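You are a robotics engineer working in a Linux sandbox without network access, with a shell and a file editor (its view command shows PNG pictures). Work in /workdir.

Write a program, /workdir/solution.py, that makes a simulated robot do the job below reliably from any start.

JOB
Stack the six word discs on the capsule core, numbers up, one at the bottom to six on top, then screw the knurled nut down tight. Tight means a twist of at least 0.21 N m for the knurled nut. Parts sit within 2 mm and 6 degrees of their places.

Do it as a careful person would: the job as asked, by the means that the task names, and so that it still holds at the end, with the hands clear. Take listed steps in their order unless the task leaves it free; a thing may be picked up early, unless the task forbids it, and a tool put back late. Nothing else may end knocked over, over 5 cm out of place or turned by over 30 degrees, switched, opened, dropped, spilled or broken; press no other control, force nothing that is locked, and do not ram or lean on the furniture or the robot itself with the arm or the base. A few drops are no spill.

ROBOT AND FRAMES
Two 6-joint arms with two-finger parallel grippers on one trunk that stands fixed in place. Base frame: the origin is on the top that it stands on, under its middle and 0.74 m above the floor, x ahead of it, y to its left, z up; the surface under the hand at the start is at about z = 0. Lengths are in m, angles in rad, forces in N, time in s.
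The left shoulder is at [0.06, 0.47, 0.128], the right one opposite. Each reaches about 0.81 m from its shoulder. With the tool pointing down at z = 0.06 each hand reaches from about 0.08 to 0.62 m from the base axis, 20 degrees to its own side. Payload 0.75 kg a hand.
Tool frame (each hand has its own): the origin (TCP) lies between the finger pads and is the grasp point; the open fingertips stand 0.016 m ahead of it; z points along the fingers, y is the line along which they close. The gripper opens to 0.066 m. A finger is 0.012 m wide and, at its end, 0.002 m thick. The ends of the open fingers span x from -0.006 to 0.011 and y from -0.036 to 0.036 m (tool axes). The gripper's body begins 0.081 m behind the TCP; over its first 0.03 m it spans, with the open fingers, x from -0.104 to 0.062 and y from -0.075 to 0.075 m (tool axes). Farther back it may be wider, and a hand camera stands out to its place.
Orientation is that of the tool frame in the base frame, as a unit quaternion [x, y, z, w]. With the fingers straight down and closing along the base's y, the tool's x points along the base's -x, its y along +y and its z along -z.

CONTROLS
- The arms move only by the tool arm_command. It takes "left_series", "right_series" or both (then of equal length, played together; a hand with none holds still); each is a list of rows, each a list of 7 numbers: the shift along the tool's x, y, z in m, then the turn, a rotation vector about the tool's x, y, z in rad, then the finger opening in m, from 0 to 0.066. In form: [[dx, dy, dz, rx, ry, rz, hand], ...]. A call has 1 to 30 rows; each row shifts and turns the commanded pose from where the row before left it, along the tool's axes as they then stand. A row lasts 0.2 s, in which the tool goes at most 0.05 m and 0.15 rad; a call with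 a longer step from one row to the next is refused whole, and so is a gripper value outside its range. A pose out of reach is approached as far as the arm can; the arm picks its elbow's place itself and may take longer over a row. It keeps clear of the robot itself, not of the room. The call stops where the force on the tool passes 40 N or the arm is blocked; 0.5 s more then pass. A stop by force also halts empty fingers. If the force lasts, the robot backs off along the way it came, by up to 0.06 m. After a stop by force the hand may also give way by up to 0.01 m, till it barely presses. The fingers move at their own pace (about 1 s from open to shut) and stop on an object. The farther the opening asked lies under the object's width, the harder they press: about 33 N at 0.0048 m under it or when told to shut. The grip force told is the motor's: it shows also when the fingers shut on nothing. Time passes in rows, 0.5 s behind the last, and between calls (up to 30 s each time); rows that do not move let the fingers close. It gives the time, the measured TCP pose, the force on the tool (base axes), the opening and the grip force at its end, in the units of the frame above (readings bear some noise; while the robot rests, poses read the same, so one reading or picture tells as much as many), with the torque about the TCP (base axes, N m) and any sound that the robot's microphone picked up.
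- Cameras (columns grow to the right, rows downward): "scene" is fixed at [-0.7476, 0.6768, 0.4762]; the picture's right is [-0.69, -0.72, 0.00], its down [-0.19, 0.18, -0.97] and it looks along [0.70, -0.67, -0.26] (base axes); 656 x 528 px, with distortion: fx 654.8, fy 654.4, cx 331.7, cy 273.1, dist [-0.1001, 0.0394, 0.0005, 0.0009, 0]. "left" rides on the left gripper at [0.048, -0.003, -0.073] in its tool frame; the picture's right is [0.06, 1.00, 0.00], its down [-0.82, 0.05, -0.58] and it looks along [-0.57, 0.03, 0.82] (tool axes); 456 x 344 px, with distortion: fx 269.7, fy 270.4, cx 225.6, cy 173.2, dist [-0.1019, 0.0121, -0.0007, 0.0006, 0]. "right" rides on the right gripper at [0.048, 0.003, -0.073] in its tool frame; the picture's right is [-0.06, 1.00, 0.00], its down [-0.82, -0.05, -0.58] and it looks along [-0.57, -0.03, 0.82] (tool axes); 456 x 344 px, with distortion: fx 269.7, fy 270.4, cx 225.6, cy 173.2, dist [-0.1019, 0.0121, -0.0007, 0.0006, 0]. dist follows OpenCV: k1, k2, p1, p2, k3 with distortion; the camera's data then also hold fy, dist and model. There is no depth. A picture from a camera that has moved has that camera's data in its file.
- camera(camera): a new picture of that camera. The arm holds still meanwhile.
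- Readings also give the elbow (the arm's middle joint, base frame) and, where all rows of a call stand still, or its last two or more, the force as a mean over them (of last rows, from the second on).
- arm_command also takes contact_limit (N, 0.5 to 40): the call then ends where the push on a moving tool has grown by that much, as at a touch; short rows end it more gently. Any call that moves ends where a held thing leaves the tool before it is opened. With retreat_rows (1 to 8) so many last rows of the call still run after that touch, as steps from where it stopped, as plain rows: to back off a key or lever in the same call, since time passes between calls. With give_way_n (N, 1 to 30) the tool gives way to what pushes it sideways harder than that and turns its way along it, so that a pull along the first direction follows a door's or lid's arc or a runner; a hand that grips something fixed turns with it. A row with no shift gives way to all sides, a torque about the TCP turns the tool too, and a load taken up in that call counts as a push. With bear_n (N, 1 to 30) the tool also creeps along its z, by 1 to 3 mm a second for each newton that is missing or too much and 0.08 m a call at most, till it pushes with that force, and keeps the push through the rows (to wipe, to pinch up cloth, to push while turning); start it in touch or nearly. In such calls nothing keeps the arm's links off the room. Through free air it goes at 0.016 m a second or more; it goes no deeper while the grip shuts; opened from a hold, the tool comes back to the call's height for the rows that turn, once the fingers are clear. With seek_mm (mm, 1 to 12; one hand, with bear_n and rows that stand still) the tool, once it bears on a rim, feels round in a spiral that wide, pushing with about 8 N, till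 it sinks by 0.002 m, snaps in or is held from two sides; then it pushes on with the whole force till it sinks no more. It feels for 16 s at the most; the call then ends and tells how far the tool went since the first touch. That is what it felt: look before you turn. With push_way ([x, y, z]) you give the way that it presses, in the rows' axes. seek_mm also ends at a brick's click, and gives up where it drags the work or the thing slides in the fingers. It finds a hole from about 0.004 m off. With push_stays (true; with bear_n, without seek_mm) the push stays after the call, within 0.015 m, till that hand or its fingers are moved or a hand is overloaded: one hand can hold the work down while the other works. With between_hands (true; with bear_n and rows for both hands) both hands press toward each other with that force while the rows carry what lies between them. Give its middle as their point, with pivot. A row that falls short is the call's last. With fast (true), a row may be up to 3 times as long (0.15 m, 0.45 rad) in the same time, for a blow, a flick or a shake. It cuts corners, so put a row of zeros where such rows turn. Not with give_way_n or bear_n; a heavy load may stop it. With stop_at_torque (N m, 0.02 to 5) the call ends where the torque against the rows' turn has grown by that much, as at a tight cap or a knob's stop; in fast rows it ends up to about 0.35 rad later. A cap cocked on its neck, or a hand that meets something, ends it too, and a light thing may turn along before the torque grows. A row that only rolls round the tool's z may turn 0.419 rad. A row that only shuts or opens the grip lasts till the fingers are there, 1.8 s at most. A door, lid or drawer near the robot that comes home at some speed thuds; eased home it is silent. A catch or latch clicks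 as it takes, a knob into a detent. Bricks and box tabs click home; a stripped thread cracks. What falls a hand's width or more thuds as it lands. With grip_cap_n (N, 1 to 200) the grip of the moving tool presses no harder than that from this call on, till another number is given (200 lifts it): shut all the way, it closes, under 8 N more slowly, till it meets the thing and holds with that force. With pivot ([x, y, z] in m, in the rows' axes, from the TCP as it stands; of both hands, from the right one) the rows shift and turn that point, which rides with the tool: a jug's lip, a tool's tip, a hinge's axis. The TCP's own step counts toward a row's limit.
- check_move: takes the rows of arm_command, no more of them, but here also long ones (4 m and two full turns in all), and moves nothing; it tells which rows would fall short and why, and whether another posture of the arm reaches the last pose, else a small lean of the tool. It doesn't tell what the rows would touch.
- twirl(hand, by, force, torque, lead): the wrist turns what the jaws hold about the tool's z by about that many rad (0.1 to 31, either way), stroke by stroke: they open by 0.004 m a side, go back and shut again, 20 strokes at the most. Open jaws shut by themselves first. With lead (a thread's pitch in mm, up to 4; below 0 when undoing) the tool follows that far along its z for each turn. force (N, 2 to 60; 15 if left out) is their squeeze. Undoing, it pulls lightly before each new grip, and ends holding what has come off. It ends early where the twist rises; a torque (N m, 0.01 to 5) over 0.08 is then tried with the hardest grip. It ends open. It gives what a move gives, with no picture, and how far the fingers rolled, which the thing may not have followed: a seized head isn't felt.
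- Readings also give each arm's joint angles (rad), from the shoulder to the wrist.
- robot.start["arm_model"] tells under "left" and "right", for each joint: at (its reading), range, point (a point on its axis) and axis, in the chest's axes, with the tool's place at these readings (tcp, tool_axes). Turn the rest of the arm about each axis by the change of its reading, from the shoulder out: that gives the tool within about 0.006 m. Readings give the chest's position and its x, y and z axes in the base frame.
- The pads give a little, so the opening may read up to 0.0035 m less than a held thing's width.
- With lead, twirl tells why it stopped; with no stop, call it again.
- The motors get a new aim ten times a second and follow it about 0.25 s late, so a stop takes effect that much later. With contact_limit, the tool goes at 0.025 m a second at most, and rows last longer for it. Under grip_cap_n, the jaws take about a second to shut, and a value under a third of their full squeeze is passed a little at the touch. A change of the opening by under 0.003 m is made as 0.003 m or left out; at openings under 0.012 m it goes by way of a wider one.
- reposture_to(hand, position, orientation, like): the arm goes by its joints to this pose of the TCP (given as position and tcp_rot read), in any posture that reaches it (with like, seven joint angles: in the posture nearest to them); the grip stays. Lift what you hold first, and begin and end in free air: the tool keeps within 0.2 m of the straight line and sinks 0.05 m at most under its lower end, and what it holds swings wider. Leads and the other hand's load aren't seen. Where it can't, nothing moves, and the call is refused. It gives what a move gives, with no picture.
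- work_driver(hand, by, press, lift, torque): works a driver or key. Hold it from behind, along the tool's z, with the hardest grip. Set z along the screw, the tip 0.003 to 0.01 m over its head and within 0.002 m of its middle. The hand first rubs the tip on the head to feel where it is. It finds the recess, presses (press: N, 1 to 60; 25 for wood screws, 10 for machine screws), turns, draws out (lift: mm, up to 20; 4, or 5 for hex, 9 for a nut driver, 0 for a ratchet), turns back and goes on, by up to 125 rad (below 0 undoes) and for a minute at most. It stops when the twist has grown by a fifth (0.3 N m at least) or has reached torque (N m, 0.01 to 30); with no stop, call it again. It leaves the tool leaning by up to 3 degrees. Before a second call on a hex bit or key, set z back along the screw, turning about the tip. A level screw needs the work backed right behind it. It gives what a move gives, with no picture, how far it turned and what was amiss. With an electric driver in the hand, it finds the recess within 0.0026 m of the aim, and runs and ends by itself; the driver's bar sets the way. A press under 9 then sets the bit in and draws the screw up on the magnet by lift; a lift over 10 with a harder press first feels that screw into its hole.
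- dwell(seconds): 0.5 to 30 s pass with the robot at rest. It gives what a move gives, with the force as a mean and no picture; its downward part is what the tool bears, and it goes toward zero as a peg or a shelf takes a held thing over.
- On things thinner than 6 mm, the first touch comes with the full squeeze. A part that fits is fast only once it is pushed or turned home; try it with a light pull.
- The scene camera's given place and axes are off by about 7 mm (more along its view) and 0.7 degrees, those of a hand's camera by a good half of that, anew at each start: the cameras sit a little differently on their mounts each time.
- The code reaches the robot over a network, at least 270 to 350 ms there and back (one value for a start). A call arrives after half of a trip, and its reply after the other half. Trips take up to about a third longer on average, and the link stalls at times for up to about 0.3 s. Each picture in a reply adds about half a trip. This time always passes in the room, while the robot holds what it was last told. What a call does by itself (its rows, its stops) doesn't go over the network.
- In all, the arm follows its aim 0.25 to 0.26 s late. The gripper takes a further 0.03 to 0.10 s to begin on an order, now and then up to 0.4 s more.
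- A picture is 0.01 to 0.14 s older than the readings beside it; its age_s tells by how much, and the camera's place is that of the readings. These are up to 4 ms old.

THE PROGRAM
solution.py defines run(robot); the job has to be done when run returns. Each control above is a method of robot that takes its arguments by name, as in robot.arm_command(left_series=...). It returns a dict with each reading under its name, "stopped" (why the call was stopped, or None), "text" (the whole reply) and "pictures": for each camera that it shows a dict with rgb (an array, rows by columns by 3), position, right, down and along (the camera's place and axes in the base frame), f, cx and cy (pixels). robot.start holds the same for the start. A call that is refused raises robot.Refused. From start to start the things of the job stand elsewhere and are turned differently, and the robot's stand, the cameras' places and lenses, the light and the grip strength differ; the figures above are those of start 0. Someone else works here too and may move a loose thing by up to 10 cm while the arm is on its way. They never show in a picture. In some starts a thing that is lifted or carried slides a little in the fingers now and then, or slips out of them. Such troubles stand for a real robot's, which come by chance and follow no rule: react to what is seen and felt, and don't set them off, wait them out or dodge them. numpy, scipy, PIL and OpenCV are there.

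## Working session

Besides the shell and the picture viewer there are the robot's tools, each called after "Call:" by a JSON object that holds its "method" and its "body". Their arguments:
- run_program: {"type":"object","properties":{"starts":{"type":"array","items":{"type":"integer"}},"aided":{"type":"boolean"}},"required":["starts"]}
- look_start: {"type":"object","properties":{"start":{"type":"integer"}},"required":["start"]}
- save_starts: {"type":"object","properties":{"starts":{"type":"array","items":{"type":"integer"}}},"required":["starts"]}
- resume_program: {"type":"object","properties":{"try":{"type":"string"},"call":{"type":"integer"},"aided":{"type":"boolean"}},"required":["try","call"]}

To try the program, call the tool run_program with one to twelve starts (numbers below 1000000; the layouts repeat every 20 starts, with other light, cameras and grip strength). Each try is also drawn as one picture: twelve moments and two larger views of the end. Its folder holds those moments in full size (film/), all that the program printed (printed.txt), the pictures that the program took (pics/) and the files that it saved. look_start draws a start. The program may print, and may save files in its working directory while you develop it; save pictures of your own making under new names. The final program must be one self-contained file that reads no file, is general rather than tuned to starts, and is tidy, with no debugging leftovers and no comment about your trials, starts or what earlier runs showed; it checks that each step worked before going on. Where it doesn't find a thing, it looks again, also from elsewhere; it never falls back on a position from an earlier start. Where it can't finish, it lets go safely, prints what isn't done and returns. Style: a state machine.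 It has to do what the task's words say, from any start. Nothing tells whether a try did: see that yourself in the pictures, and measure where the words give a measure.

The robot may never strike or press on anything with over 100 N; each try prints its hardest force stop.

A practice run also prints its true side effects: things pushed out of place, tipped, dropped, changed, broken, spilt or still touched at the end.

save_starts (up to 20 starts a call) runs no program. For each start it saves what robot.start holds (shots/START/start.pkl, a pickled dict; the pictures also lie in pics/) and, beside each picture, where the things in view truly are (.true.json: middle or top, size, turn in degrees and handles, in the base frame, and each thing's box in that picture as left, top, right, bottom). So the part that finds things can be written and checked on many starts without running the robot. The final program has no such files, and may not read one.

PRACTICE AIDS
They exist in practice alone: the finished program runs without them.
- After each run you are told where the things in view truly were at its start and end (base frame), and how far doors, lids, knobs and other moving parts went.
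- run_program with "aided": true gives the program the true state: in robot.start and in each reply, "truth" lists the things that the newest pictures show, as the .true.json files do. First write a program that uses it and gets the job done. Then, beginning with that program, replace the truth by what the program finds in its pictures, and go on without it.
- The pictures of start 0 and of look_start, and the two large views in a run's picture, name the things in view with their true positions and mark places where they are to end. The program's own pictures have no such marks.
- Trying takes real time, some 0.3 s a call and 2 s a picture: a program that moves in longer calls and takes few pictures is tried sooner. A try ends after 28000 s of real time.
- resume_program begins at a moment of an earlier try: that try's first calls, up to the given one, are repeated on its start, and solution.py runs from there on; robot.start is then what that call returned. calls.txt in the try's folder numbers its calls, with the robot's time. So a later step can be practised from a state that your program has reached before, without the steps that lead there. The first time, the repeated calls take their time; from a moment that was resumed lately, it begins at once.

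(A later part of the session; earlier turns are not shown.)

```bash
cd /workdir; wc -l src/* dev/*.py; cat src/10_head.py src/20_vision.py
```

```text
   160 src/10_head.py
   387 src/20_vision.py
   216 src/30_arm.py
   454 src/40_job.py
    10 dev/a1.py
    47 dev/a2.py
    85 dev/a3.py
    24 dev/a4.py
    14 dev/a5.py
    57 dev/a6.py
     8 dev/a7.py
    41 dev/base.py
     7 dev/build.py
     6 dev/c1.py
    10 dev/c2.py
    17 dev/c3.py
    27 dev/c4.py
    10 dev/c5.py
     7 dev/c6.py
    13 dev/c7.py
    20 dev/h2.py
    19 dev/h3.py
    26 dev/k1.py
     9 dev/k2.py
    16 dev/k3.py
    31 dev/k4.py
    26 dev/kin.py
    12 dev/lay.py
    19 dev/lg.py
    20 dev/lib.py
    15 dev/mont.py
    11 dev/n1.py
    15 dev/p1.py
    13 dev/p2.py
    20 dev/p3.py
    38 dev/p4.py
    36 dev/p5.py
    22 dev/p6.py
    66 dev/p7.py
    12 dev/p8.py
    65 dev/p9.py
    10 dev/q1.py
     6 dev/q2.py
     5 dev/q3.py
    17 dev/q4.py
    11 dev/shots.py
    24 dev/t1.py
    25 dev/t2.py
    22 dev/t3.py
    12 dev/t4.py
     5 dev/tail.py
    71 dev/trace.py
    27 dev/vis.py
  2346 total
"""Stack the six word discs on the capsule core, then screw the knurled nut down tight.

The hand cameras find every part by fitting its outline. Each grasp and each placement is
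measured against the fingers in the same picture, so errors of the arm's readings drop out.
Lengths are in metres and angles in radians.
"""
from dataclasses import dataclass
from enum import Enum, auto

import cv2
import numpy as np
from scipy.spatial.transform import Rotation

UP = np.array([0.0, 0.0, 1.0])

# The parts. Discs go by their numbers, one to six; the leaflet gives the colour of each.
NUT = 7
DISC_HUES = {1: 42.0, 2: 275.0, 3: 213.0, 4: 130.0, 5: 345.0}
GREY_DISC = 6
DISC_RADIUS, DISC_THICKNESS, HOLE_RADIUS = 0.015, 0.003, 0.0042
NUT_RADIUS, NUT_HEIGHT = 0.014, 0.014
NUT_FLAT_RADIUS, KNURL_RADIUS, NUT_BEVEL = 0.0126, 0.0138, 0.0011
POST_HEIGHT = 0.017
CORE_SEAT, CORE_TIP, SHAFT_RADIUS = 0.021, 0.048, 0.004

# The gripper: widest opening, fingertips ahead of the TCP, and the outline of a fingertip
# as (x, y beyond the pad's face, z) in the tool frame.
WIDE_OPEN = 0.066
FINGERTIP = 0.016
FINGER_OUTLINE = np.array([[0.0099, 0.0053, 0.008], [0.0088, 0.0001, 0.016],
                           [-0.0016, 0.0001, 0.016], [-0.0038, 0.0001, 0.0038]])

# The arms: a row's longest step, the longest span from shoulder to wrist that is used, the joints'
# dead bands (the shoulder's for each metre of reach) and the least turn worth asking of each.
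MOST_ROWS, ROW_SHIFT, ROW_TURN, ROW_ROLL = 30, 0.048, 0.12, 0.4
LONGEST_STRETCH = 0.597
DEAD_BANDS = np.array([0.0062, 0.056, 0.013, 0.010, 0.009, 0.008])
LEAST_TURNS = np.array([0.001, 0.002, 0.003, 0.005, 0.005, 0.01])
BEARING_FORCE = 7.0

# Pictures: the least detail of a printed face, the least support for the fit of a disc and of the
# nut, and the part of the table that is searched (x from, x to, y from, y to).
LEAST_PRINT, LEAST_SUPPORT = 0.08, (0.6, 0.7)
WORK_AREA = (-0.04, 0.47, -0.46, 0.46)

# The job: where the left hand waits (the right one opposite), the height of the TCP in transit,
# the span from shoulder to wrist that leaves room for corrections, and the tries for each part.
PARKING = np.array([0.24, 0.38, 0.22])
TRANSIT_HEIGHT = 0.09
EASY_STRETCH, MOST_LEAN = 0.585, 0.5
MOST_TRIES = 8

# Grasps: the opening before one, and the middle of the part's top face in the tool frame.
PICK_OPENING = 0.048
DISC_HOLD, NUT_HOLD = np.array([0.0025, 0.0, 0.0095]), np.array([0.0015, 0.0, 0.005])

# Screwing: the nut's top when just set on and when seated, the TCP's height meanwhile, the wrist's
# swing to either side, the squeezes (N), and the twists (N m) that tell of seating, that are asked
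# for, that the wrist's friction adds to a reading, and that are never passed.
NUT_STARTED, NUT_SEATED, SCREWING_HEIGHT = 0.0606, 0.0536, 0.059
WRIST_SWING, MOST_STROKES = 2.7, 16
LIGHT_SQUEEZE, FULL_SQUEEZE = 15, 200
SEATING_TWIST, TIGHT_TWIST, WRIST_FRICTION, MOST_TWIST = 0.08, 0.21, 0.05, 0.42


# ---------------------------------------------------------------- geometry

def turn(vector):
    return cv2.Rodrigues(np.asarray(vector, float))[0]


def turn_vector(matrix):
    return Rotation.from_matrix(matrix).as_rotvec()


def proper(matrix):
    """The rotation nearest to a matrix of rounded readings."""
    return Rotation.from_matrix(matrix).as_matrix()


def unit(vectors):
    return vectors / np.maximum(np.linalg.norm(vectors, axis=-1, keepdims=True), 1e-12)


def swing_onto(direction, goal):
    """The least rotation that takes one unit vector onto another."""
    axis = np.cross(direction, goal)
    return turn(unit(axis) * np.arctan2(np.linalg.norm(axis), direction @ goal))


def flat_distance(a, b):
    return float(np.hypot(a[0] - b[0], a[1] - b[1]))


def wrap(angle):
    return (angle + np.pi) % (2 * np.pi) - np.pi


def slant(axes):
    """The angle between a part's own z axis and the vertical."""
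    return float(np.arccos(np.clip(axes[2, 2], -1, 1)))


def ring(radius, z=0.0, sides=48, y=0.0):
    angles = np.arange(sides) * 2 * np.pi / sides
    return np.c_[radius * np.cos(angles), y + radius * np.sin(angles), np.full(sides, z)]


def prism(radius, bottom, top, sides=48, y=0.0):
    return np.vstack([ring(radius, bottom, sides, y), ring(radius, top, sides, y)])


def box(xs, ys, zs):
    return np.array([[x, y, z] for x in xs for y in ys for z in zs])


@dataclass
class Pose:
    position: np.ndarray
    axes: np.ndarray

    def place(self, points):
        return self.position + points @ self.axes.T

    def local(self, points):
        return (points - self.position) @ self.axes

    def carry(self, other):
        return Pose(self.place(other.position), self.axes @ other.axes)

    def relative(self, other):
        return Pose(self.local(other.position), self.axes.T @ other.axes)


def upright(position, yaw=0.0):
    return Pose(np.asarray(position, float), turn(UP * yaw))


# The holder of the core, about the core's axis on the table: plate, flange, hex collar; bolts.
HOLDER_SOLIDS = [box((-0.012, 0.012), (-0.044, 0.044), (0.0, 0.003)), prism(0.026, 0.0, 0.008),
                 prism(0.02656, 0.008, 0.0182, 6)]
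HOLDER_BOLTS = [ring(0.0045, 0.006, 24, y) for y in (-0.0342, 0.0342)]


def part_height(part):
    return NUT_HEIGHT if part == NUT else DISC_THICKNESS


def part_radius(part):
    return NUT_RADIUS if part == NUT else DISC_RADIUS


def part_solid(part):
    """A disc or the nut, about the middle of its top face."""
    return prism(part_radius(part), -part_height(part), 0.0)


def part_name(part):
    return "the knurled nut" if part == NUT else f"disc {part}"


# ---------------------------------------------------------------- pictures

class Picture:
    """A hand camera's picture, with the poses of the camera and the tool when it was taken."""

    def __init__(self, data, camera, tool, gap):
        self.image = np.asarray(data["rgb"], np.float32)
        self.crisp = self.image - cv2.GaussianBlur(self.image, (0, 0), 3.0)
        self.focal = np.array([data["f"], data.get("fy", data["f"])], float)
        self.centre = np.array([data["cx"], data["cy"]], float)
        self.lens = np.array(data.get("dist", np.zeros(5)), float)
        self.camera, self.tool, self.gap = camera, tool, gap
        brightness = self.image.mean(axis=2)
        bright = brightness > 0.65 * np.percentile(brightness, 90)
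        self.white = np.median(self.image[bright], axis=0)
        self.level = float(self.white.mean())
        self.fingers = self.mask([])
        for side in (1, -1):
            a, b, c, d = self.project(tool.place(finger_outline(gap, side)))
            wedge = np.array([b + 900 * unit(a - b), b, c, c + 900 * unit(d - c)])
            cv2.fillConvexPoly(self.fingers, np.round(wedge).astype(np.int32), 1)
        self.fingers = cv2.dilate(self.fingers, np.ones((7, 7), np.uint8))

    def project(self, points):
        local = self.camera.local(points)
        depth = np.maximum(local[..., 2], 0.01)
        x, y = np.clip(local[..., 0] / depth, -1.5, 1.5), np.clip(local[..., 1] / depth, -1.5, 1.5)
        k1, k2, p1, p2, k3 = self.lens
        r = x * x + y * y
        gain = 1 + r * (k1 + r * (k2 + r * k3))
        u = x * gain + 2 * p1 * x * y + p2 * (r + 2 * x * x)
        v = y * gain + p1 * (r + 2 * y * y) + 2 * p2 * x * y
        return np.stack([u, v], axis=-1) * self.focal + self.centre

    def pixel_size(self, point):
        return float(self.camera.local(point)[2] / self.focal[0])

    def sample(self, pixels, crisp=False):
        """The colours at these pixels; if crisp, less the soft shading around them."""
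        grid = pixels.astype(np.float32).reshape(pixels.shape[0], -1, 2)
        values = cv2.remap(self.crisp if crisp else self.image, grid, None, cv2.INTER_LINEAR, borderMode=cv2.BORDER_REPLICATE)
        return values.reshape(pixels.shape[:-1] + (3,))

    def mask(self, solids, margin=0):
        """The pixels that these convex solids cover."""
        covered = np.zeros(self.image.shape[:2], np.uint8)
        for solid in solids:
            hull = cv2.convexHull(np.round(self.project(solid) * 16).astype(np.int32))
            cv2.fillConvexPoly(covered, hull, 1, shift=4)
        return cv2.dilate(covered, np.ones((2 * margin + 1,) * 2, np.uint8))

    def shows(self, pixels, hidden):
        """Which of these pixels lie in the picture and outside the mask."""
        height, width = hidden.shape
        u, v = np.round(pixels[..., 0]).astype(int), np.round(pixels[..., 1]).astype(int)
        inside = (u > 2) & (u < width - 3) & (v > 2) & (v < height - 3)
        return inside & (hidden[np.clip(v, 0, height - 1), np.clip(u, 0, width - 1)] == 0)

    def outline(self, pose, solid, spacing=2.5):
        """Points on a convex solid's outline, in its own frame, with their outward normals."""
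        pixels = self.project(pose.place(solid))
        first = cv2.convexHull(pixels.astype(np.float32), returnPoints=False).ravel()
        second = np.roll(first, -1)
        sides = pixels[second] - pixels[first]
        lengths = np.maximum(np.linalg.norm(sides, axis=1), 1e-6)
        ends = np.cumsum(lengths)
        along = np.linspace(0, ends[-1], int(np.clip(ends[-1] / spacing, 24, 200)), endpoint=False)
        side = np.searchsorted(ends, along, side="right")
        share = (1 - (ends[side] - along) / lengths[side])[:, None]
        normals = unit(sides[side][:, ::-1] * [1, -1])
        return solid[first[side]] * (1 - share) + solid[second[side]] * share, normals

    def edges(self, pixels, normals, reach, polarity):
        """The offset of the edge along each normal, and its contrast.

        Polarity 1 asks for an edge that is brighter outside, -1 darker outside, 0 for any.
        """
        steps = np.arange(-reach - 1.5, reach + 1.51, 0.5)
        lines = pixels[:, None] + steps[None, :, None] * normals[:, None]
        sideways = normals[:, None, ::-1] * [1, -1]
        profile = sum(self.sample(lines + shift * sideways) for shift in (-1, 0, 1)) / 3
        change, steps = profile[:, 3:] - profile[:, :-3], (steps[3:] + steps[:-3]) / 2
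        polarity = np.broadcast_to(polarity, len(pixels))[:, None]
        slope = np.where(polarity == 0, np.linalg.norm(change, axis=2) / np.sqrt(3),
                         change.mean(axis=2) * polarity)
        peaks = (slope[:, 1:-1] >= slope[:, :-2]) & (slope[:, 1:-1] >= slope[:, 2:])
        merit = np.where(peaks, slope[:, 1:-1], 0) * np.exp(-0.5 * (steps[1:-1] / reach) ** 2)
        best, rows = merit.argmax(axis=1) + 1, np.arange(len(pixels))
        before, peak, after = (slope[rows, best + k] for k in (-1, 0, 1))
        fraction = (after - before) / np.maximum(2 * (2 * peak - before - after), 1e-6)
        contrast = np.where(merit.max(axis=1) > 0, peak, 0) / self.level
        return steps[best] + 0.5 * np.clip(fraction, -1, 1), contrast

    def plan_view(self, z, cell, hidden):
        """The picture laid out on the level z: its points, their colours and which are seen."""
        x, y, height = self.camera.position - z * UP
        span = 1.35 * height
        xs = np.arange(max(WORK_AREA[0], x - span), min(WORK_AREA[1], x + span), cell)
        ys = np.arange(max(WORK_AREA[2], y - span), min(WORK_AREA[3], y + span), cell)
        points = np.stack(np.broadcast_arrays(xs[None], ys[:, None], z), axis=-1)
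        pixels = self.project(points)
        seen = self.shows(pixels, hidden) & (np.hypot(points[..., 0] - x, points[..., 1] - y) < span)
        return points, self.sample(pixels), seen


def camera_pose(data):
    return Pose(np.array(data["position"]), proper(np.array([data["right"], data["down"], data["along"]]).T))


def finger_outline(gap, side):
    return (FINGER_OUTLINE + [0, gap / 2, 0]) * [1, side, 1]


def strongest(score, least, spacing, most):
    """The row and column of the highest local peaks of a score map."""
    peaks = (score >= cv2.dilate(score, np.ones((spacing, spacing), np.uint8))) & (score > least)
    return sorted(zip(*np.nonzero(peaks)), key=lambda cell: -score[cell])[:most]


@dataclass
class Fit:
    pose: Pose
    support: float   # the share of the visible outline that lies on an edge
    visible: float   # the share of the outline that is in view


def slide_onto_edges(picture, pose, contour, reach):
    """Shift a model across the view to where most of its outline lies on edges."""
    points, normals, polarity, _ = contour(pose)
    if len(points) < 12:
        return pose
    pixels = picture.project(pose.place(points))
    steps = np.arange(-reach, reach + 0.1, 1.5)
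    shifts = np.stack(np.meshgrid(steps, steps), axis=-1).reshape(-1, 1, 2)
    change = picture.sample(pixels + shifts + 1.5 * normals) - picture.sample(pixels + shifts - 1.5 * normals)
    slope = np.where(polarity == 0, np.linalg.norm(change, axis=2) / np.sqrt(3), change.mean(axis=2) * polarity)
    best = shifts[np.tanh(slope / (0.15 * picture.level)).mean(axis=1).argmax(), 0]
    shift = picture.camera.axes[:, :2] @ best * picture.pixel_size(pose.position)
    return Pose(pose.position + shift, pose.axes)


def fit_contour(picture, pose, contour, reaches, shift_slack, turn_slack, least_contrast):
    """Move a model until its outline lies on the picture's edges.

    contour(pose) gives the visible outline's points, normals and polarities, and its share of
    the whole. The slacks tell how far the model may plausibly be from the pose given.
    """
    guess = pose
    stiffness = 1 / np.r_[np.broadcast_to(shift_slack, 3), np.broadcast_to(turn_slack, 3)] ** 2
    for reach in reaches:
        points, normals, polarity, visible = contour(pose)
        if len(points) < 12:
            return Fit(pose, 0.0, 0.0)
        pixels = picture.project(pose.place(points))
        offsets, contrast = picture.edges(pixels, normals, reach, polarity)
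        targets = pixels + offsets[:, None] * normals
        trust = np.clip(contrast / least_contrast - 0.7, 0, 1)
        for _ in range(4):
            world = pose.place(points)
            pixels = picture.project(world)
            miss = ((targets - pixels) * normals).sum(axis=1)
            slopes = np.stack([((picture.project(world + 1e-5 * axis) - pixels) * normals).sum(axis=1) / 1e-5
                               for axis in np.eye(3)], axis=1)
            slopes = np.hstack([slopes, np.cross(world - pose.position, slopes)])
            weights = trust / (1 + (miss / (0.25 * reach)) ** 2)
            drift = np.r_[pose.position - guess.position, turn_vector(pose.axes @ guess.axes.T)]
            step = np.linalg.solve(slopes.T @ (slopes * weights[:, None]) + np.diag(stiffness),
                                   slopes.T @ (weights * miss) - stiffness * drift)
            pose = Pose(pose.position + step[:3], turn(step[3:]) @ pose.axes)
    return Fit(pose, float(np.mean((contrast > least_contrast) & (np.abs(miss) < 0.9))), visible)


# ---------------------------------------------------------------- what the pictures show

def fit_fingers(picture):
    """Where the fingertips, and so the tool, truly are in the picture."""
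    def contour(pose):
        points, normals = [], []
        for side in (1, -1):
            corners = finger_outline(picture.gap, side)
            pixels = picture.project(pose.place(corners))
            for k in range(3):
                share = np.linspace(0.14, 0.86, 16)[:, None]
                points.append(corners[k] * (1 - share) + corners[k + 1] * share)
                normals.append(np.tile(unit(pixels[k + 1] - pixels[k])[::-1] * [-side, side], (16, 1)))
        return np.vstack(points), np.vstack(normals), np.ones(96), 1.0

    fits = []
    for farther in (0.0, -0.005, 0.005, -0.01, 0.01):
        guess = Pose(picture.tool.position + farther * picture.camera.axes[:, 2], picture.tool.axes)
        guess = slide_onto_edges(picture, guess, contour, 30)
        fits.append(fit_contour(picture, guess, contour, (7, 5, 3, 2, 2), 0.01, 0.008, 0.08))
    return max(fits, key=lambda fit: fit.support)


def fit_holder(picture, pose, covers, turn_slack, search):
    """Fit the core's holder; covers are solids that may stand in front of it."""
    hidden = picture.fingers | picture.mask(covers, 4)

    def contour(pose):
        solids = [pose.place(solid) for solid in HOLDER_SOLIDS]
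        body = picture.mask(solids)
        collar = picture.mask(solids[1:] + [pose.place(prism(SHAFT_RADIUS, 0, CORE_TIP, 12))], 2)
        pieces, whole = [], 0
        for solid, polarity in [(s, 1) for s in HOLDER_SOLIDS] + [(b, -1) for b in HOLDER_BOLTS]:
            points, normals = picture.outline(pose, solid)
            pixels = picture.project(pose.place(points))
            beside = np.clip(pixels + 2 * normals, 3, np.array(body.shape[::-1]) - 4)
            outer = picture.shows(beside, body if polarity > 0 else collar)
            keep = outer & picture.shows(pixels, hidden)
            pieces.append((points[keep], normals[keep], np.full(keep.sum(), polarity)))
            whole += outer.sum()
        points, normals, polarity = (np.concatenate(column) for column in zip(*pieces))
        return points, normals, polarity, len(points) / max(whole, len(points), 1)

    pose = slide_onto_edges(picture, pose, contour, search / picture.pixel_size(pose.position))
    return fit_contour(picture, pose, contour, (7, 5, 3, 2, 2), 0.02, turn_slack, 0.05)


def find_holder(picture):
    """The best fit of the holder anywhere in the picture, or None."""
    cell = 0.002
    points, colours, seen = picture.plan_view(0.008, cell, picture.fingers)
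    darkness = (np.clip((0.5 - colours.mean(axis=2) / picture.level) / 0.12, -1, 1) * seen).astype(np.float32)
    x, y = np.meshgrid(np.arange(-30, 31) * cell, np.arange(-30, 31) * cell)
    yaws, scores = np.radians(np.arange(0, 180, 12)), []
    for yaw in yaws:
        across, along = x * np.cos(yaw) + y * np.sin(yaw), y * np.cos(yaw) - x * np.sin(yaw)
        beyond = np.minimum(np.hypot(x, y) - 0.026, np.maximum(abs(across) - 0.012, abs(along) - 0.044))
        inner, outer = (beyond < -0.001) & (np.hypot(x, y) > 0.019), (beyond > 0.004) & (beyond < 0.012)
        scores.append(cv2.filter2D(darkness, -1, inner / inner.sum() - outer / outer.sum(),
                                   borderType=cv2.BORDER_CONSTANT))
    scores, fits = np.array(scores), []
    for peak in strongest(scores.max(axis=0), 0.8, 15, 4):
        guess = upright(points[peak] * [1, 1, 0], yaws[scores[:, peak[0], peak[1]].argmax()])
        fit = fit_holder(picture, guess, [], (0.03, 0.03, 0.2), 0.01)
        fit = fit_holder(picture, fit.pose, [], (0.03, 0.03, 0.1), 0.0)
        if fit.support > 0.7 and fit.visible > 0.6 and abs(fit.pose.position[2]) < 0.04 and slant(fit.pose.axes) < 0.2:
            fits.append(fit)
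    return max(fits, key=lambda fit: fit.support * fit.visible, default=None)


def part_contour(picture, part, pose, hidden):
    """The rims of a part's top face, and the lower edges of its walls where these show."""
    bevel = NUT_BEVEL if part == NUT else 0.0
    radius, height = KNURL_RADIUS if part == NUT else DISC_RADIUS, part_height(part)
    points, normals = picture.outline(pose, prism(radius, bevel - height, -bevel))
    wall = points[:, 2] < -bevel - 0.001
    pieces = [picture.outline(pose, ring(radius, -bevel)), (points[wall], normals[wall]),
              picture.outline(pose, ring(NUT_FLAT_RADIUS if part == NUT else HOLE_RADIUS))]
    if part != NUT:
        points, normals = picture.outline(pose, ring(HOLE_RADIUS, -height))
        sight = pose.local(picture.camera.position) - points
        through = np.linalg.norm((points + sight * height / sight[:, 2:])[:, :2], axis=1) < HOLE_RADIUS
        pieces.append((points[through], normals[through]))
    points, normals = (np.concatenate(column) for column in zip(*pieces))
    keep = picture.shows(picture.project(pose.place(points)), hidden)
    return points[keep], normals[keep], np.zeros(keep.sum()), keep.mean()


def search_part(picture, part, pose, hidden, across, along, grain=0.8):
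    """Try a part at all places within these distances across and along the line of sight."""
    points, normals, _, visible = part_contour(picture, part, pose, hidden)
    if len(points) < 12:
        return Fit(pose, 0.0, 0.0)
    size, sight = picture.pixel_size(pose.position), unit(pose.position - picture.camera.position)
    middle = picture.project(pose.position)
    spokes = picture.project(pose.place(points)) - middle
    distance = np.linalg.norm(pose.position - picture.camera.position)
    step = max(grain, across / size / 12)
    steps = np.arange(-int(across / size / step), int(across / size / step) + 1) * step
    shifts = np.stack(np.meshgrid(steps, steps), axis=-1).reshape(-1, 1, 2)
    best = Fit(pose, -1.0, visible)
    for farther in np.linspace(-along, along, 2 * int(along / distance * np.abs(spokes).max() / grain) + 3):
        pixels = middle + spokes * distance / (distance + farther) + shifts
        inner, on, outer = (picture.sample(pixels + offset * normals, True) for offset in (-1.2, 0, 1.2))
        contrast = (cv2.blur(outer - inner, (3, 1)) ** 2).sum(axis=2)
        if part == NUT:
            contrast += 2 * ((outer + inner - 2 * on) ** 2).sum(axis=2)
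        score = np.tanh(np.sqrt(contrast) / (0.12 * picture.level)).mean(axis=1)
        if score.max() > best.support:
            shift = picture.camera.axes[:, :2] @ shifts[score.argmax(), 0] * size * (1 + farther / distance)
            best = Fit(Pose(pose.position + sight * farther + shift, pose.axes), float(score.max()), visible)
    return best


def fit_part(picture, part, pose, hidden, across, along, turn_slack=0.01):
    """Fit a disc or the nut near this pose of its top face."""
    pose = search_part(picture, part, pose, hidden, across, along).pose
    if part == NUT:
        size = picture.pixel_size(pose.position)
        return search_part(picture, part, pose, hidden, 1.6 * size, 8 * size, 0.2)
    return fit_contour(picture, pose, lambda pose: part_contour(picture, part, pose, hidden),
                       (2, 1.5, 1.5), 0.003, turn_slack, 0.02)


def fits_well(part, fit):
    return fit.support > LEAST_SUPPORT[part == NUT]


def fit_held(picture, part, pose):
    """Fit a part in the fingers, where it may have slid, or swung about the line of the pinch."""
    fits = [fit_part(picture, part, pose, picture.fingers, 0.003, 0.003, 0.1)]
    if fits[0].support < 0.8:
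        for swing in (0.0, -0.2, 0.2, -0.4, 0.4):
            guess = Pose(pose.position, turn(picture.tool.axes[:, 1] * swing) @ pose.axes)
            fits.append(fit_part(picture, part, guess, picture.fingers, 0.008, 0.01, 0.1))
    return max(fits, key=lambda fit: fit.support)


def read_face(picture, pose, hidden):
    """The colour of a round face against the table's white, and how much print it bears."""
    pixels = picture.project(pose.place(np.vstack([ring(r) for r in np.linspace(0.0058, 0.0118, 6)])))
    seen = picture.shows(pixels, hidden).reshape(6, -1)
    if seen.mean() < 0.2:
        return np.zeros(3), 0.0
    colours = picture.sample(pixels).reshape(6, -1, 3) / picture.white
    shade = colours.mean(axis=2)
    detail = np.abs(shade - (np.roll(shade, 3, axis=1) + np.roll(shade, -3, axis=1)) / 2)
    colour = np.median(colours[seen], axis=0)
    return colour, float(np.percentile(detail[seen], 80) / max(colour.mean(), 0.05))


def stands_alone(picture, pose, hidden):
    """Whether plain ground surrounds a nut at this pose; a drawing has lines around it."""
    around = (picture.mask([pose.place(prism(0.024, -0.016, 0.002))])
              > (picture.mask([pose.place(prism(0.0155, -0.0145, 0.0))], 3) | hidden))
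    detail = np.linalg.norm(cv2.GaussianBlur(picture.crisp, (0, 0), 0.7), axis=2)
    return around.sum() > 20 and np.percentile(detail[around], 75) < 0.05 * picture.level


def disc_by_colour(colour):
    """The number of the coloured disc that has this colour; None for a grey."""
    hue, saturation, _ = cv2.cvtColor(np.float32([[colour]]), cv2.COLOR_RGB2HSV)[0, 0]
    if saturation < 0.2:
        return None
    return min(DISC_HUES, key=lambda disc: abs(wrap(np.radians(hue - DISC_HUES[disc]))))


def round_spots(picture, hidden):
    """Rough poses of whatever is round and about as wide as a disc, best first."""
    level = 0.014
    cell = float(np.clip(0.005 * (picture.camera.position[2] - level), 0.0008, 0.0014))
    points, colours, seen = picture.plan_view(level, cell, hidden)
    colours = cv2.GaussianBlur(colours / picture.level, (0, 0), 0.8)
    dx, dy = (cv2.Sobel(colours, cv2.CV_32F, *order, scale=0.125) for order in ((1, 0), (0, 1)))
    weight = (seen / ((dx * dx + dy * dy).sum(axis=2) + 0.025 ** 2)).astype(np.float32)
    cosine, sine = (dx * dx - dy * dy).sum(axis=2) * weight, (2 * dx * dy).sum(axis=2) * weight
    half = int(0.021 / cell)
    x, y = np.meshgrid(np.arange(-half, half + 1) * cell, np.arange(-half, half + 1) * cell)
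    radii, scores, bearing = np.arange(0.0125, 0.0181, 0.0011), [], 2 * np.arctan2(y, x)
    for radius in radii:
        band = np.exp(-0.5 * ((np.hypot(x, y) - radius) / 0.0006) ** 2)
        scores.append(sum(cv2.filter2D(field, -1, band * wave / band.sum(), borderType=cv2.BORDER_CONSTANT)
                          for field, wave in ((cosine, np.cos(bearing)), (sine, np.sin(bearing)))))
    return [points[peak] for peak in strongest(np.max(scores, axis=0), 0.25, int(0.016 / cell), 14)]


@dataclass
class Sighting:
    part: int
    pose: Pose
    printed: bool
    eye: np.ndarray


def identify(picture, point, hidden, across):
    """The disc or nut whose top face lies about this far across the view from a point, or None."""
    eye = picture.camera.position
    depth = 0.17 * np.linalg.norm(point - eye)
    fit = fit_part(picture, GREY_DISC, upright(point), hidden, across, depth)
    colour, marks = read_face(picture, fit.pose, hidden)
    part = disc_by_colour(colour) or (GREY_DISC if marks > LEAST_PRINT and fit.support > 0.7 else NUT)
    if part == NUT:
        fit = fit_part(picture, NUT, upright(point), hidden, max(across, 0.008), depth)
        colour, marks = read_face(picture, fit.pose, hidden)
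        if marks > 1.2 * LEAST_PRINT or not stands_alone(picture, fit.pose, hidden):
            return None
    plausible = fit.visible > 0.6 and colour.max() > 0.2 and -0.03 < fit.pose.position[2] < 0.06
    return Sighting(part, fit.pose, marks > LEAST_PRINT, eye) if plausible and fits_well(part, fit) else None


def find_parts(picture, hidden):
    """Sightings of the discs and the nut that the picture shows."""
    found = [identify(picture, point, hidden, 0.002) for point in round_spots(picture, hidden)]
    return [sighting for sighting in found if sighting]
```

```bash
cd /workdir; cat src/30_arm.py
```

```text
# ---------------------------------------------------------------- the arms

class Trouble(Exception):
    """A step did not work; the message tells what was seen or felt."""


class Chain:
    """The kinematics of one arm, by its six driven joints."""

    def __init__(self, model, chest):
        driven = [k for k, axis in enumerate(model["axis"]) if any(axis)]
        self.driven = driven
        self.rest = np.array(model["at"])[driven]
        self.points = np.array(model["point"])[driven] + chest
        self.axes = unit(np.array(model["axis"])[driven])
        self.limits = np.array(model["range"])[driven]
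        self.tool = Pose(np.array(model["tcp"]) + chest, proper(np.array(model["tool_axes"]).T))
        self.shoulder = self.points[1]
        self.wrist = self.tool.local(self.points[4])

    def forward(self, angles):
        """The tool's pose, and how it moves and turns with each joint."""
        link, axes, points = Pose(np.zeros(3), np.eye(3)), [], []
        for axis, point, angle in zip(self.axes, self.points, angles - self.rest):
            axes.append(link.axes @ axis)
            points.append(link.place(point))
            swing = turn(axis * angle)
            link = link.carry(Pose(point - swing @ point, swing))
        pose = link.carry(self.tool)
        return pose, np.hstack([np.cross(axes, pose.position - np.array(points)), axes]).T

    def inverse(self, pose, angles):
        for _ in range(40):
            now, slopes = self.forward(angles)
            miss = np.r_[pose.position - now.position, turn_vector(pose.axes @ now.axes.T)]
            step = np.linalg.solve(slopes.T @ slopes + 1e-7 * np.eye(6), slopes.T @ miss)
            angles = angles + step * min(1, 0.25 / max(np.abs(step).max(), 1e-9))
            if np.abs(step).max() < 1e-6:
                break
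        return angles

    def stretch(self, pose):
        return float(np.linalg.norm(pose.place(self.wrist) - self.shoulder))

    def within_reach(self, pose):
        """This pose, drawn toward the shoulder as far as the arm needs."""
        span = pose.place(self.wrist) - self.shoulder
        flat = np.hypot(span[0], span[1])
        room = np.sqrt(max(LONGEST_STRETCH ** 2 - span[2] ** 2, 0.0))
        return Pose(pose.position - span * [1, 1, 0] * max(0.0, 1 - room / flat), pose.axes)


def between(start, goal, pace, least=0):
    """Poses on the straight way from start to goal, at most a row's step apart."""
    shift, swing = goal.position - start.position, turn_vector(goal.axes @ start.axes.T)
    count = int(np.ceil(max(np.linalg.norm(shift) / pace, np.linalg.norm(swing) / ROW_TURN, least) - 1e-6))
    return [Pose(start.position + shift * share, turn(swing * share) @ start.axes)
            for share in np.linspace(0, 1, count + 1)[1:]]


class Arm:
    """One arm with its gripper and camera.

    The hand truly leans a few degrees from its readings. Its pose is given with that lean taken
    out, as far as the pictures have told it.
    """

    def __init__(self, robot, side):
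        self.robot, self.side = robot, side
        self.outward = 1 if side == "left" else -1
        self.chain = Chain(robot.start["arm_model"][side], np.array(robot.start["chest position"]))
        self.opening, self.tilt, self.mounts = WIDE_OPEN, np.eye(3), []
        self.read(robot.start)
        self.forget_command()
        self.mount = self.pose.relative(camera_pose(robot.camera(camera=side)["pictures"][side]))

    @property
    def pose(self):
        return Pose(self.reading.position, self.tilt @ self.reading.axes)

    def read(self, reply):
        self.reading = Pose(np.array(reply[f"{self.side}_position"]),
                            Rotation.from_quat(reply[f"{self.side}_tcp_rot"]).as_matrix())
        self.angles = self.chain.inverse(self.reading, np.array(reply[f"{self.side}_joint angles"])[self.chain.driven])
        self.gap = reply[f"{self.side}_finger_gap"]
        self.force = np.array(reply[f"{self.side}_contact_force"])
        self.moment = np.array(reply[f"{self.side}_moment"])

    def forget_command(self):
        self.command, self.pushing = self.angles, np.full(6, 0.5)

    def look(self):
        data = self.robot.camera(camera=self.side)["pictures"][self.side]
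        if self.opening == WIDE_OPEN and len(self.mounts) < 3:
            self.calibrate(Picture(data, self.pose.carry(self.mount), self.pose, self.gap))
        return Picture(data, self.pose.carry(self.mount), self.pose, self.gap)

    def calibrate(self, picture):
        """Learn the camera's place on the hand from a picture of the open fingers."""
        fit = fit_fingers(picture)
        if fit.support > 0.9:
            middle = FINGER_OUTLINE.mean(axis=0) * [1, 0, 1]
            self.mounts.append(self.mount.position + middle - picture.tool.local(fit.pose.place(middle)))
            self.mount = Pose(np.median(self.mounts, axis=0), self.mount.axes)

    def level(self, seen):
        """Learn the hand's lean from a thing that stands upright; gives that thing's pose anew."""
        local = self.pose.relative(seen)
        self.tilt = swing_onto(seen.axes[:, 2], UP) @ self.tilt
        return self.pose.carry(local)

    def stance(self, lean=0.0):
        """Fingers down and closing along x, leaning away from the shoulder by this much."""
        return turn(UP * -self.outward * np.pi / 2) @ turn([0, -lean, 0]) @ np.diag([-1.0, 1.0, -1.0])

    def dead_bands(self, pose):
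        bands = DEAD_BANDS.copy()
        bands[1] *= flat_distance(pose.position, self.chain.shoulder)
        return bands

    def send(self, commands, rest=0, **options):
        """Play joint commands as rows; gives the reason of a stop, or None."""
        aim, rows = self.chain.forward(self.command)[0], []
        for command in commands:
            for pose in between(aim, self.chain.forward(command)[0], ROW_SHIFT, 1):
                step = aim.relative(pose)
                rows.append([*step.position.tolist(), *turn_vector(step.axes).tolist(), self.opening])
                aim = pose
            self.pushing = np.clip(self.pushing + (command - self.command) / self.dead_bands(aim), 0, 1)
            self.command = command
        rows += [[0.0] * 6 + [self.opening]] * rest
        return self.play(rows, **options)

    def play(self, rows, **options):
        for first in range(0, len(rows), MOST_ROWS):
            reply = self.robot.arm_command(**{f"{self.side}_series": rows[first:first + MOST_ROWS]}, **options)
            self.read(reply)
            if reply["stopped"] or "out of reach" in reply["text"]:
                self.forget_command()
                return reply["stopped"] or "a pose was out of reach"
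        return None

    def glide(self, goals, pace, **options):
        """Go along straight lines through these poses; gives the reason of a stop, or None.

        A joint only moves once its command has crossed a dead band of friction, so the command
        is led ahead on the side toward which the joint is to move.
        """
        angles, pushing, start, commands = self.angles, self.pushing, self.reading, []
        lead = self.command - angles + (1 - pushing) * self.dead_bands(start)
        for goal in goals:
            goal = Pose(goal.position, self.tilt.T @ goal.axes)
            for pose in between(start, goal, pace):
                wanted = self.chain.inverse(self.chain.within_reach(pose), angles)
                if np.any(wanted < self.chain.limits[:, 0] + 0.02) or np.any(wanted > self.chain.limits[:, 1] - 0.02):
                    raise Trouble(f"the {self.side} arm cannot take a pose on its way")
                moving = np.abs(wanted - angles) > LEAST_TURNS
                pushing = np.where(moving, wanted > angles, pushing)
                offset = lead - (1 - pushing) * self.dead_bands(pose)
                if not commands:
                    commands.append(angles + offset)
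                angles = np.where(moving, wanted, angles)
                commands.append(angles + offset)
            start = goal
        return self.send(commands, rest=1, **options)

    def go(self, *goals, pace=0.025):
        stop = self.glide(goals, pace)
        if stop:
            raise Trouble(stop)

    def travel(self, goal):
        """Go to a pose, by a way that leads over all that lies on the table."""
        first, last = (Pose(np.r_[pose.position[:2], max(pose.position[2], TRANSIT_HEIGHT)], pose.axes)
                       for pose in (self.pose, goal))
        unwound = Pose(first.position, first.axes @ turn(UP * (np.clip(self.angles[5], -1.5, 1.5) - self.angles[5])))
        self.go(first, unwound, last, goal)

    def park(self):
        self.travel(Pose(PARKING * [1, self.outward, 1], self.stance()))

    def nudge(self, shift, rows=1):
        """Shift the command a little."""
        aim = self.chain.forward(self.command)[0]
        stop = self.send([self.chain.inverse(self.chain.within_reach(Pose(aim.position + shift * share, aim.axes)), self.command)
                          for share in np.arange(1, rows + 1) / rows])
        if stop:
            raise Trouble(stop)

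    def settle(self, position, across, along):
        """Correct by the readings until the TCP is this near to a place, across and in height."""
        for _ in range(8):
            miss = position - self.pose.position
            if np.hypot(miss[0], miss[1]) < across and abs(miss[2]) < along:
                return True
            if self.force[2] > BEARING_FORCE and miss[2] < 0:
                break
            self.nudge(np.clip(miss, -0.004, 0.004))
        return False

    def roll(self, angle, step=ROW_ROLL, rest=0, **options):
        """Turn the wrist alone; gives the reason of a stop, or None."""
        count = max(1, int(np.ceil(abs(angle) / step)))
        self.command = self.command + np.eye(6)[5] * angle
        rows = [[0.0] * 5 + [angle / count, self.opening]] * count + [[0.0] * 6 + [self.opening]] * rest
        return self.play(rows, **options)

    def grip(self, opening, **options):
        self.opening = opening
        self.send([], rest=1, **options)

    def feel_for_hole(self):
        """Bear on the held part and feel round until it sinks."""
        self.send([], rest=2, bear_n=5, seek_mm=3)
```

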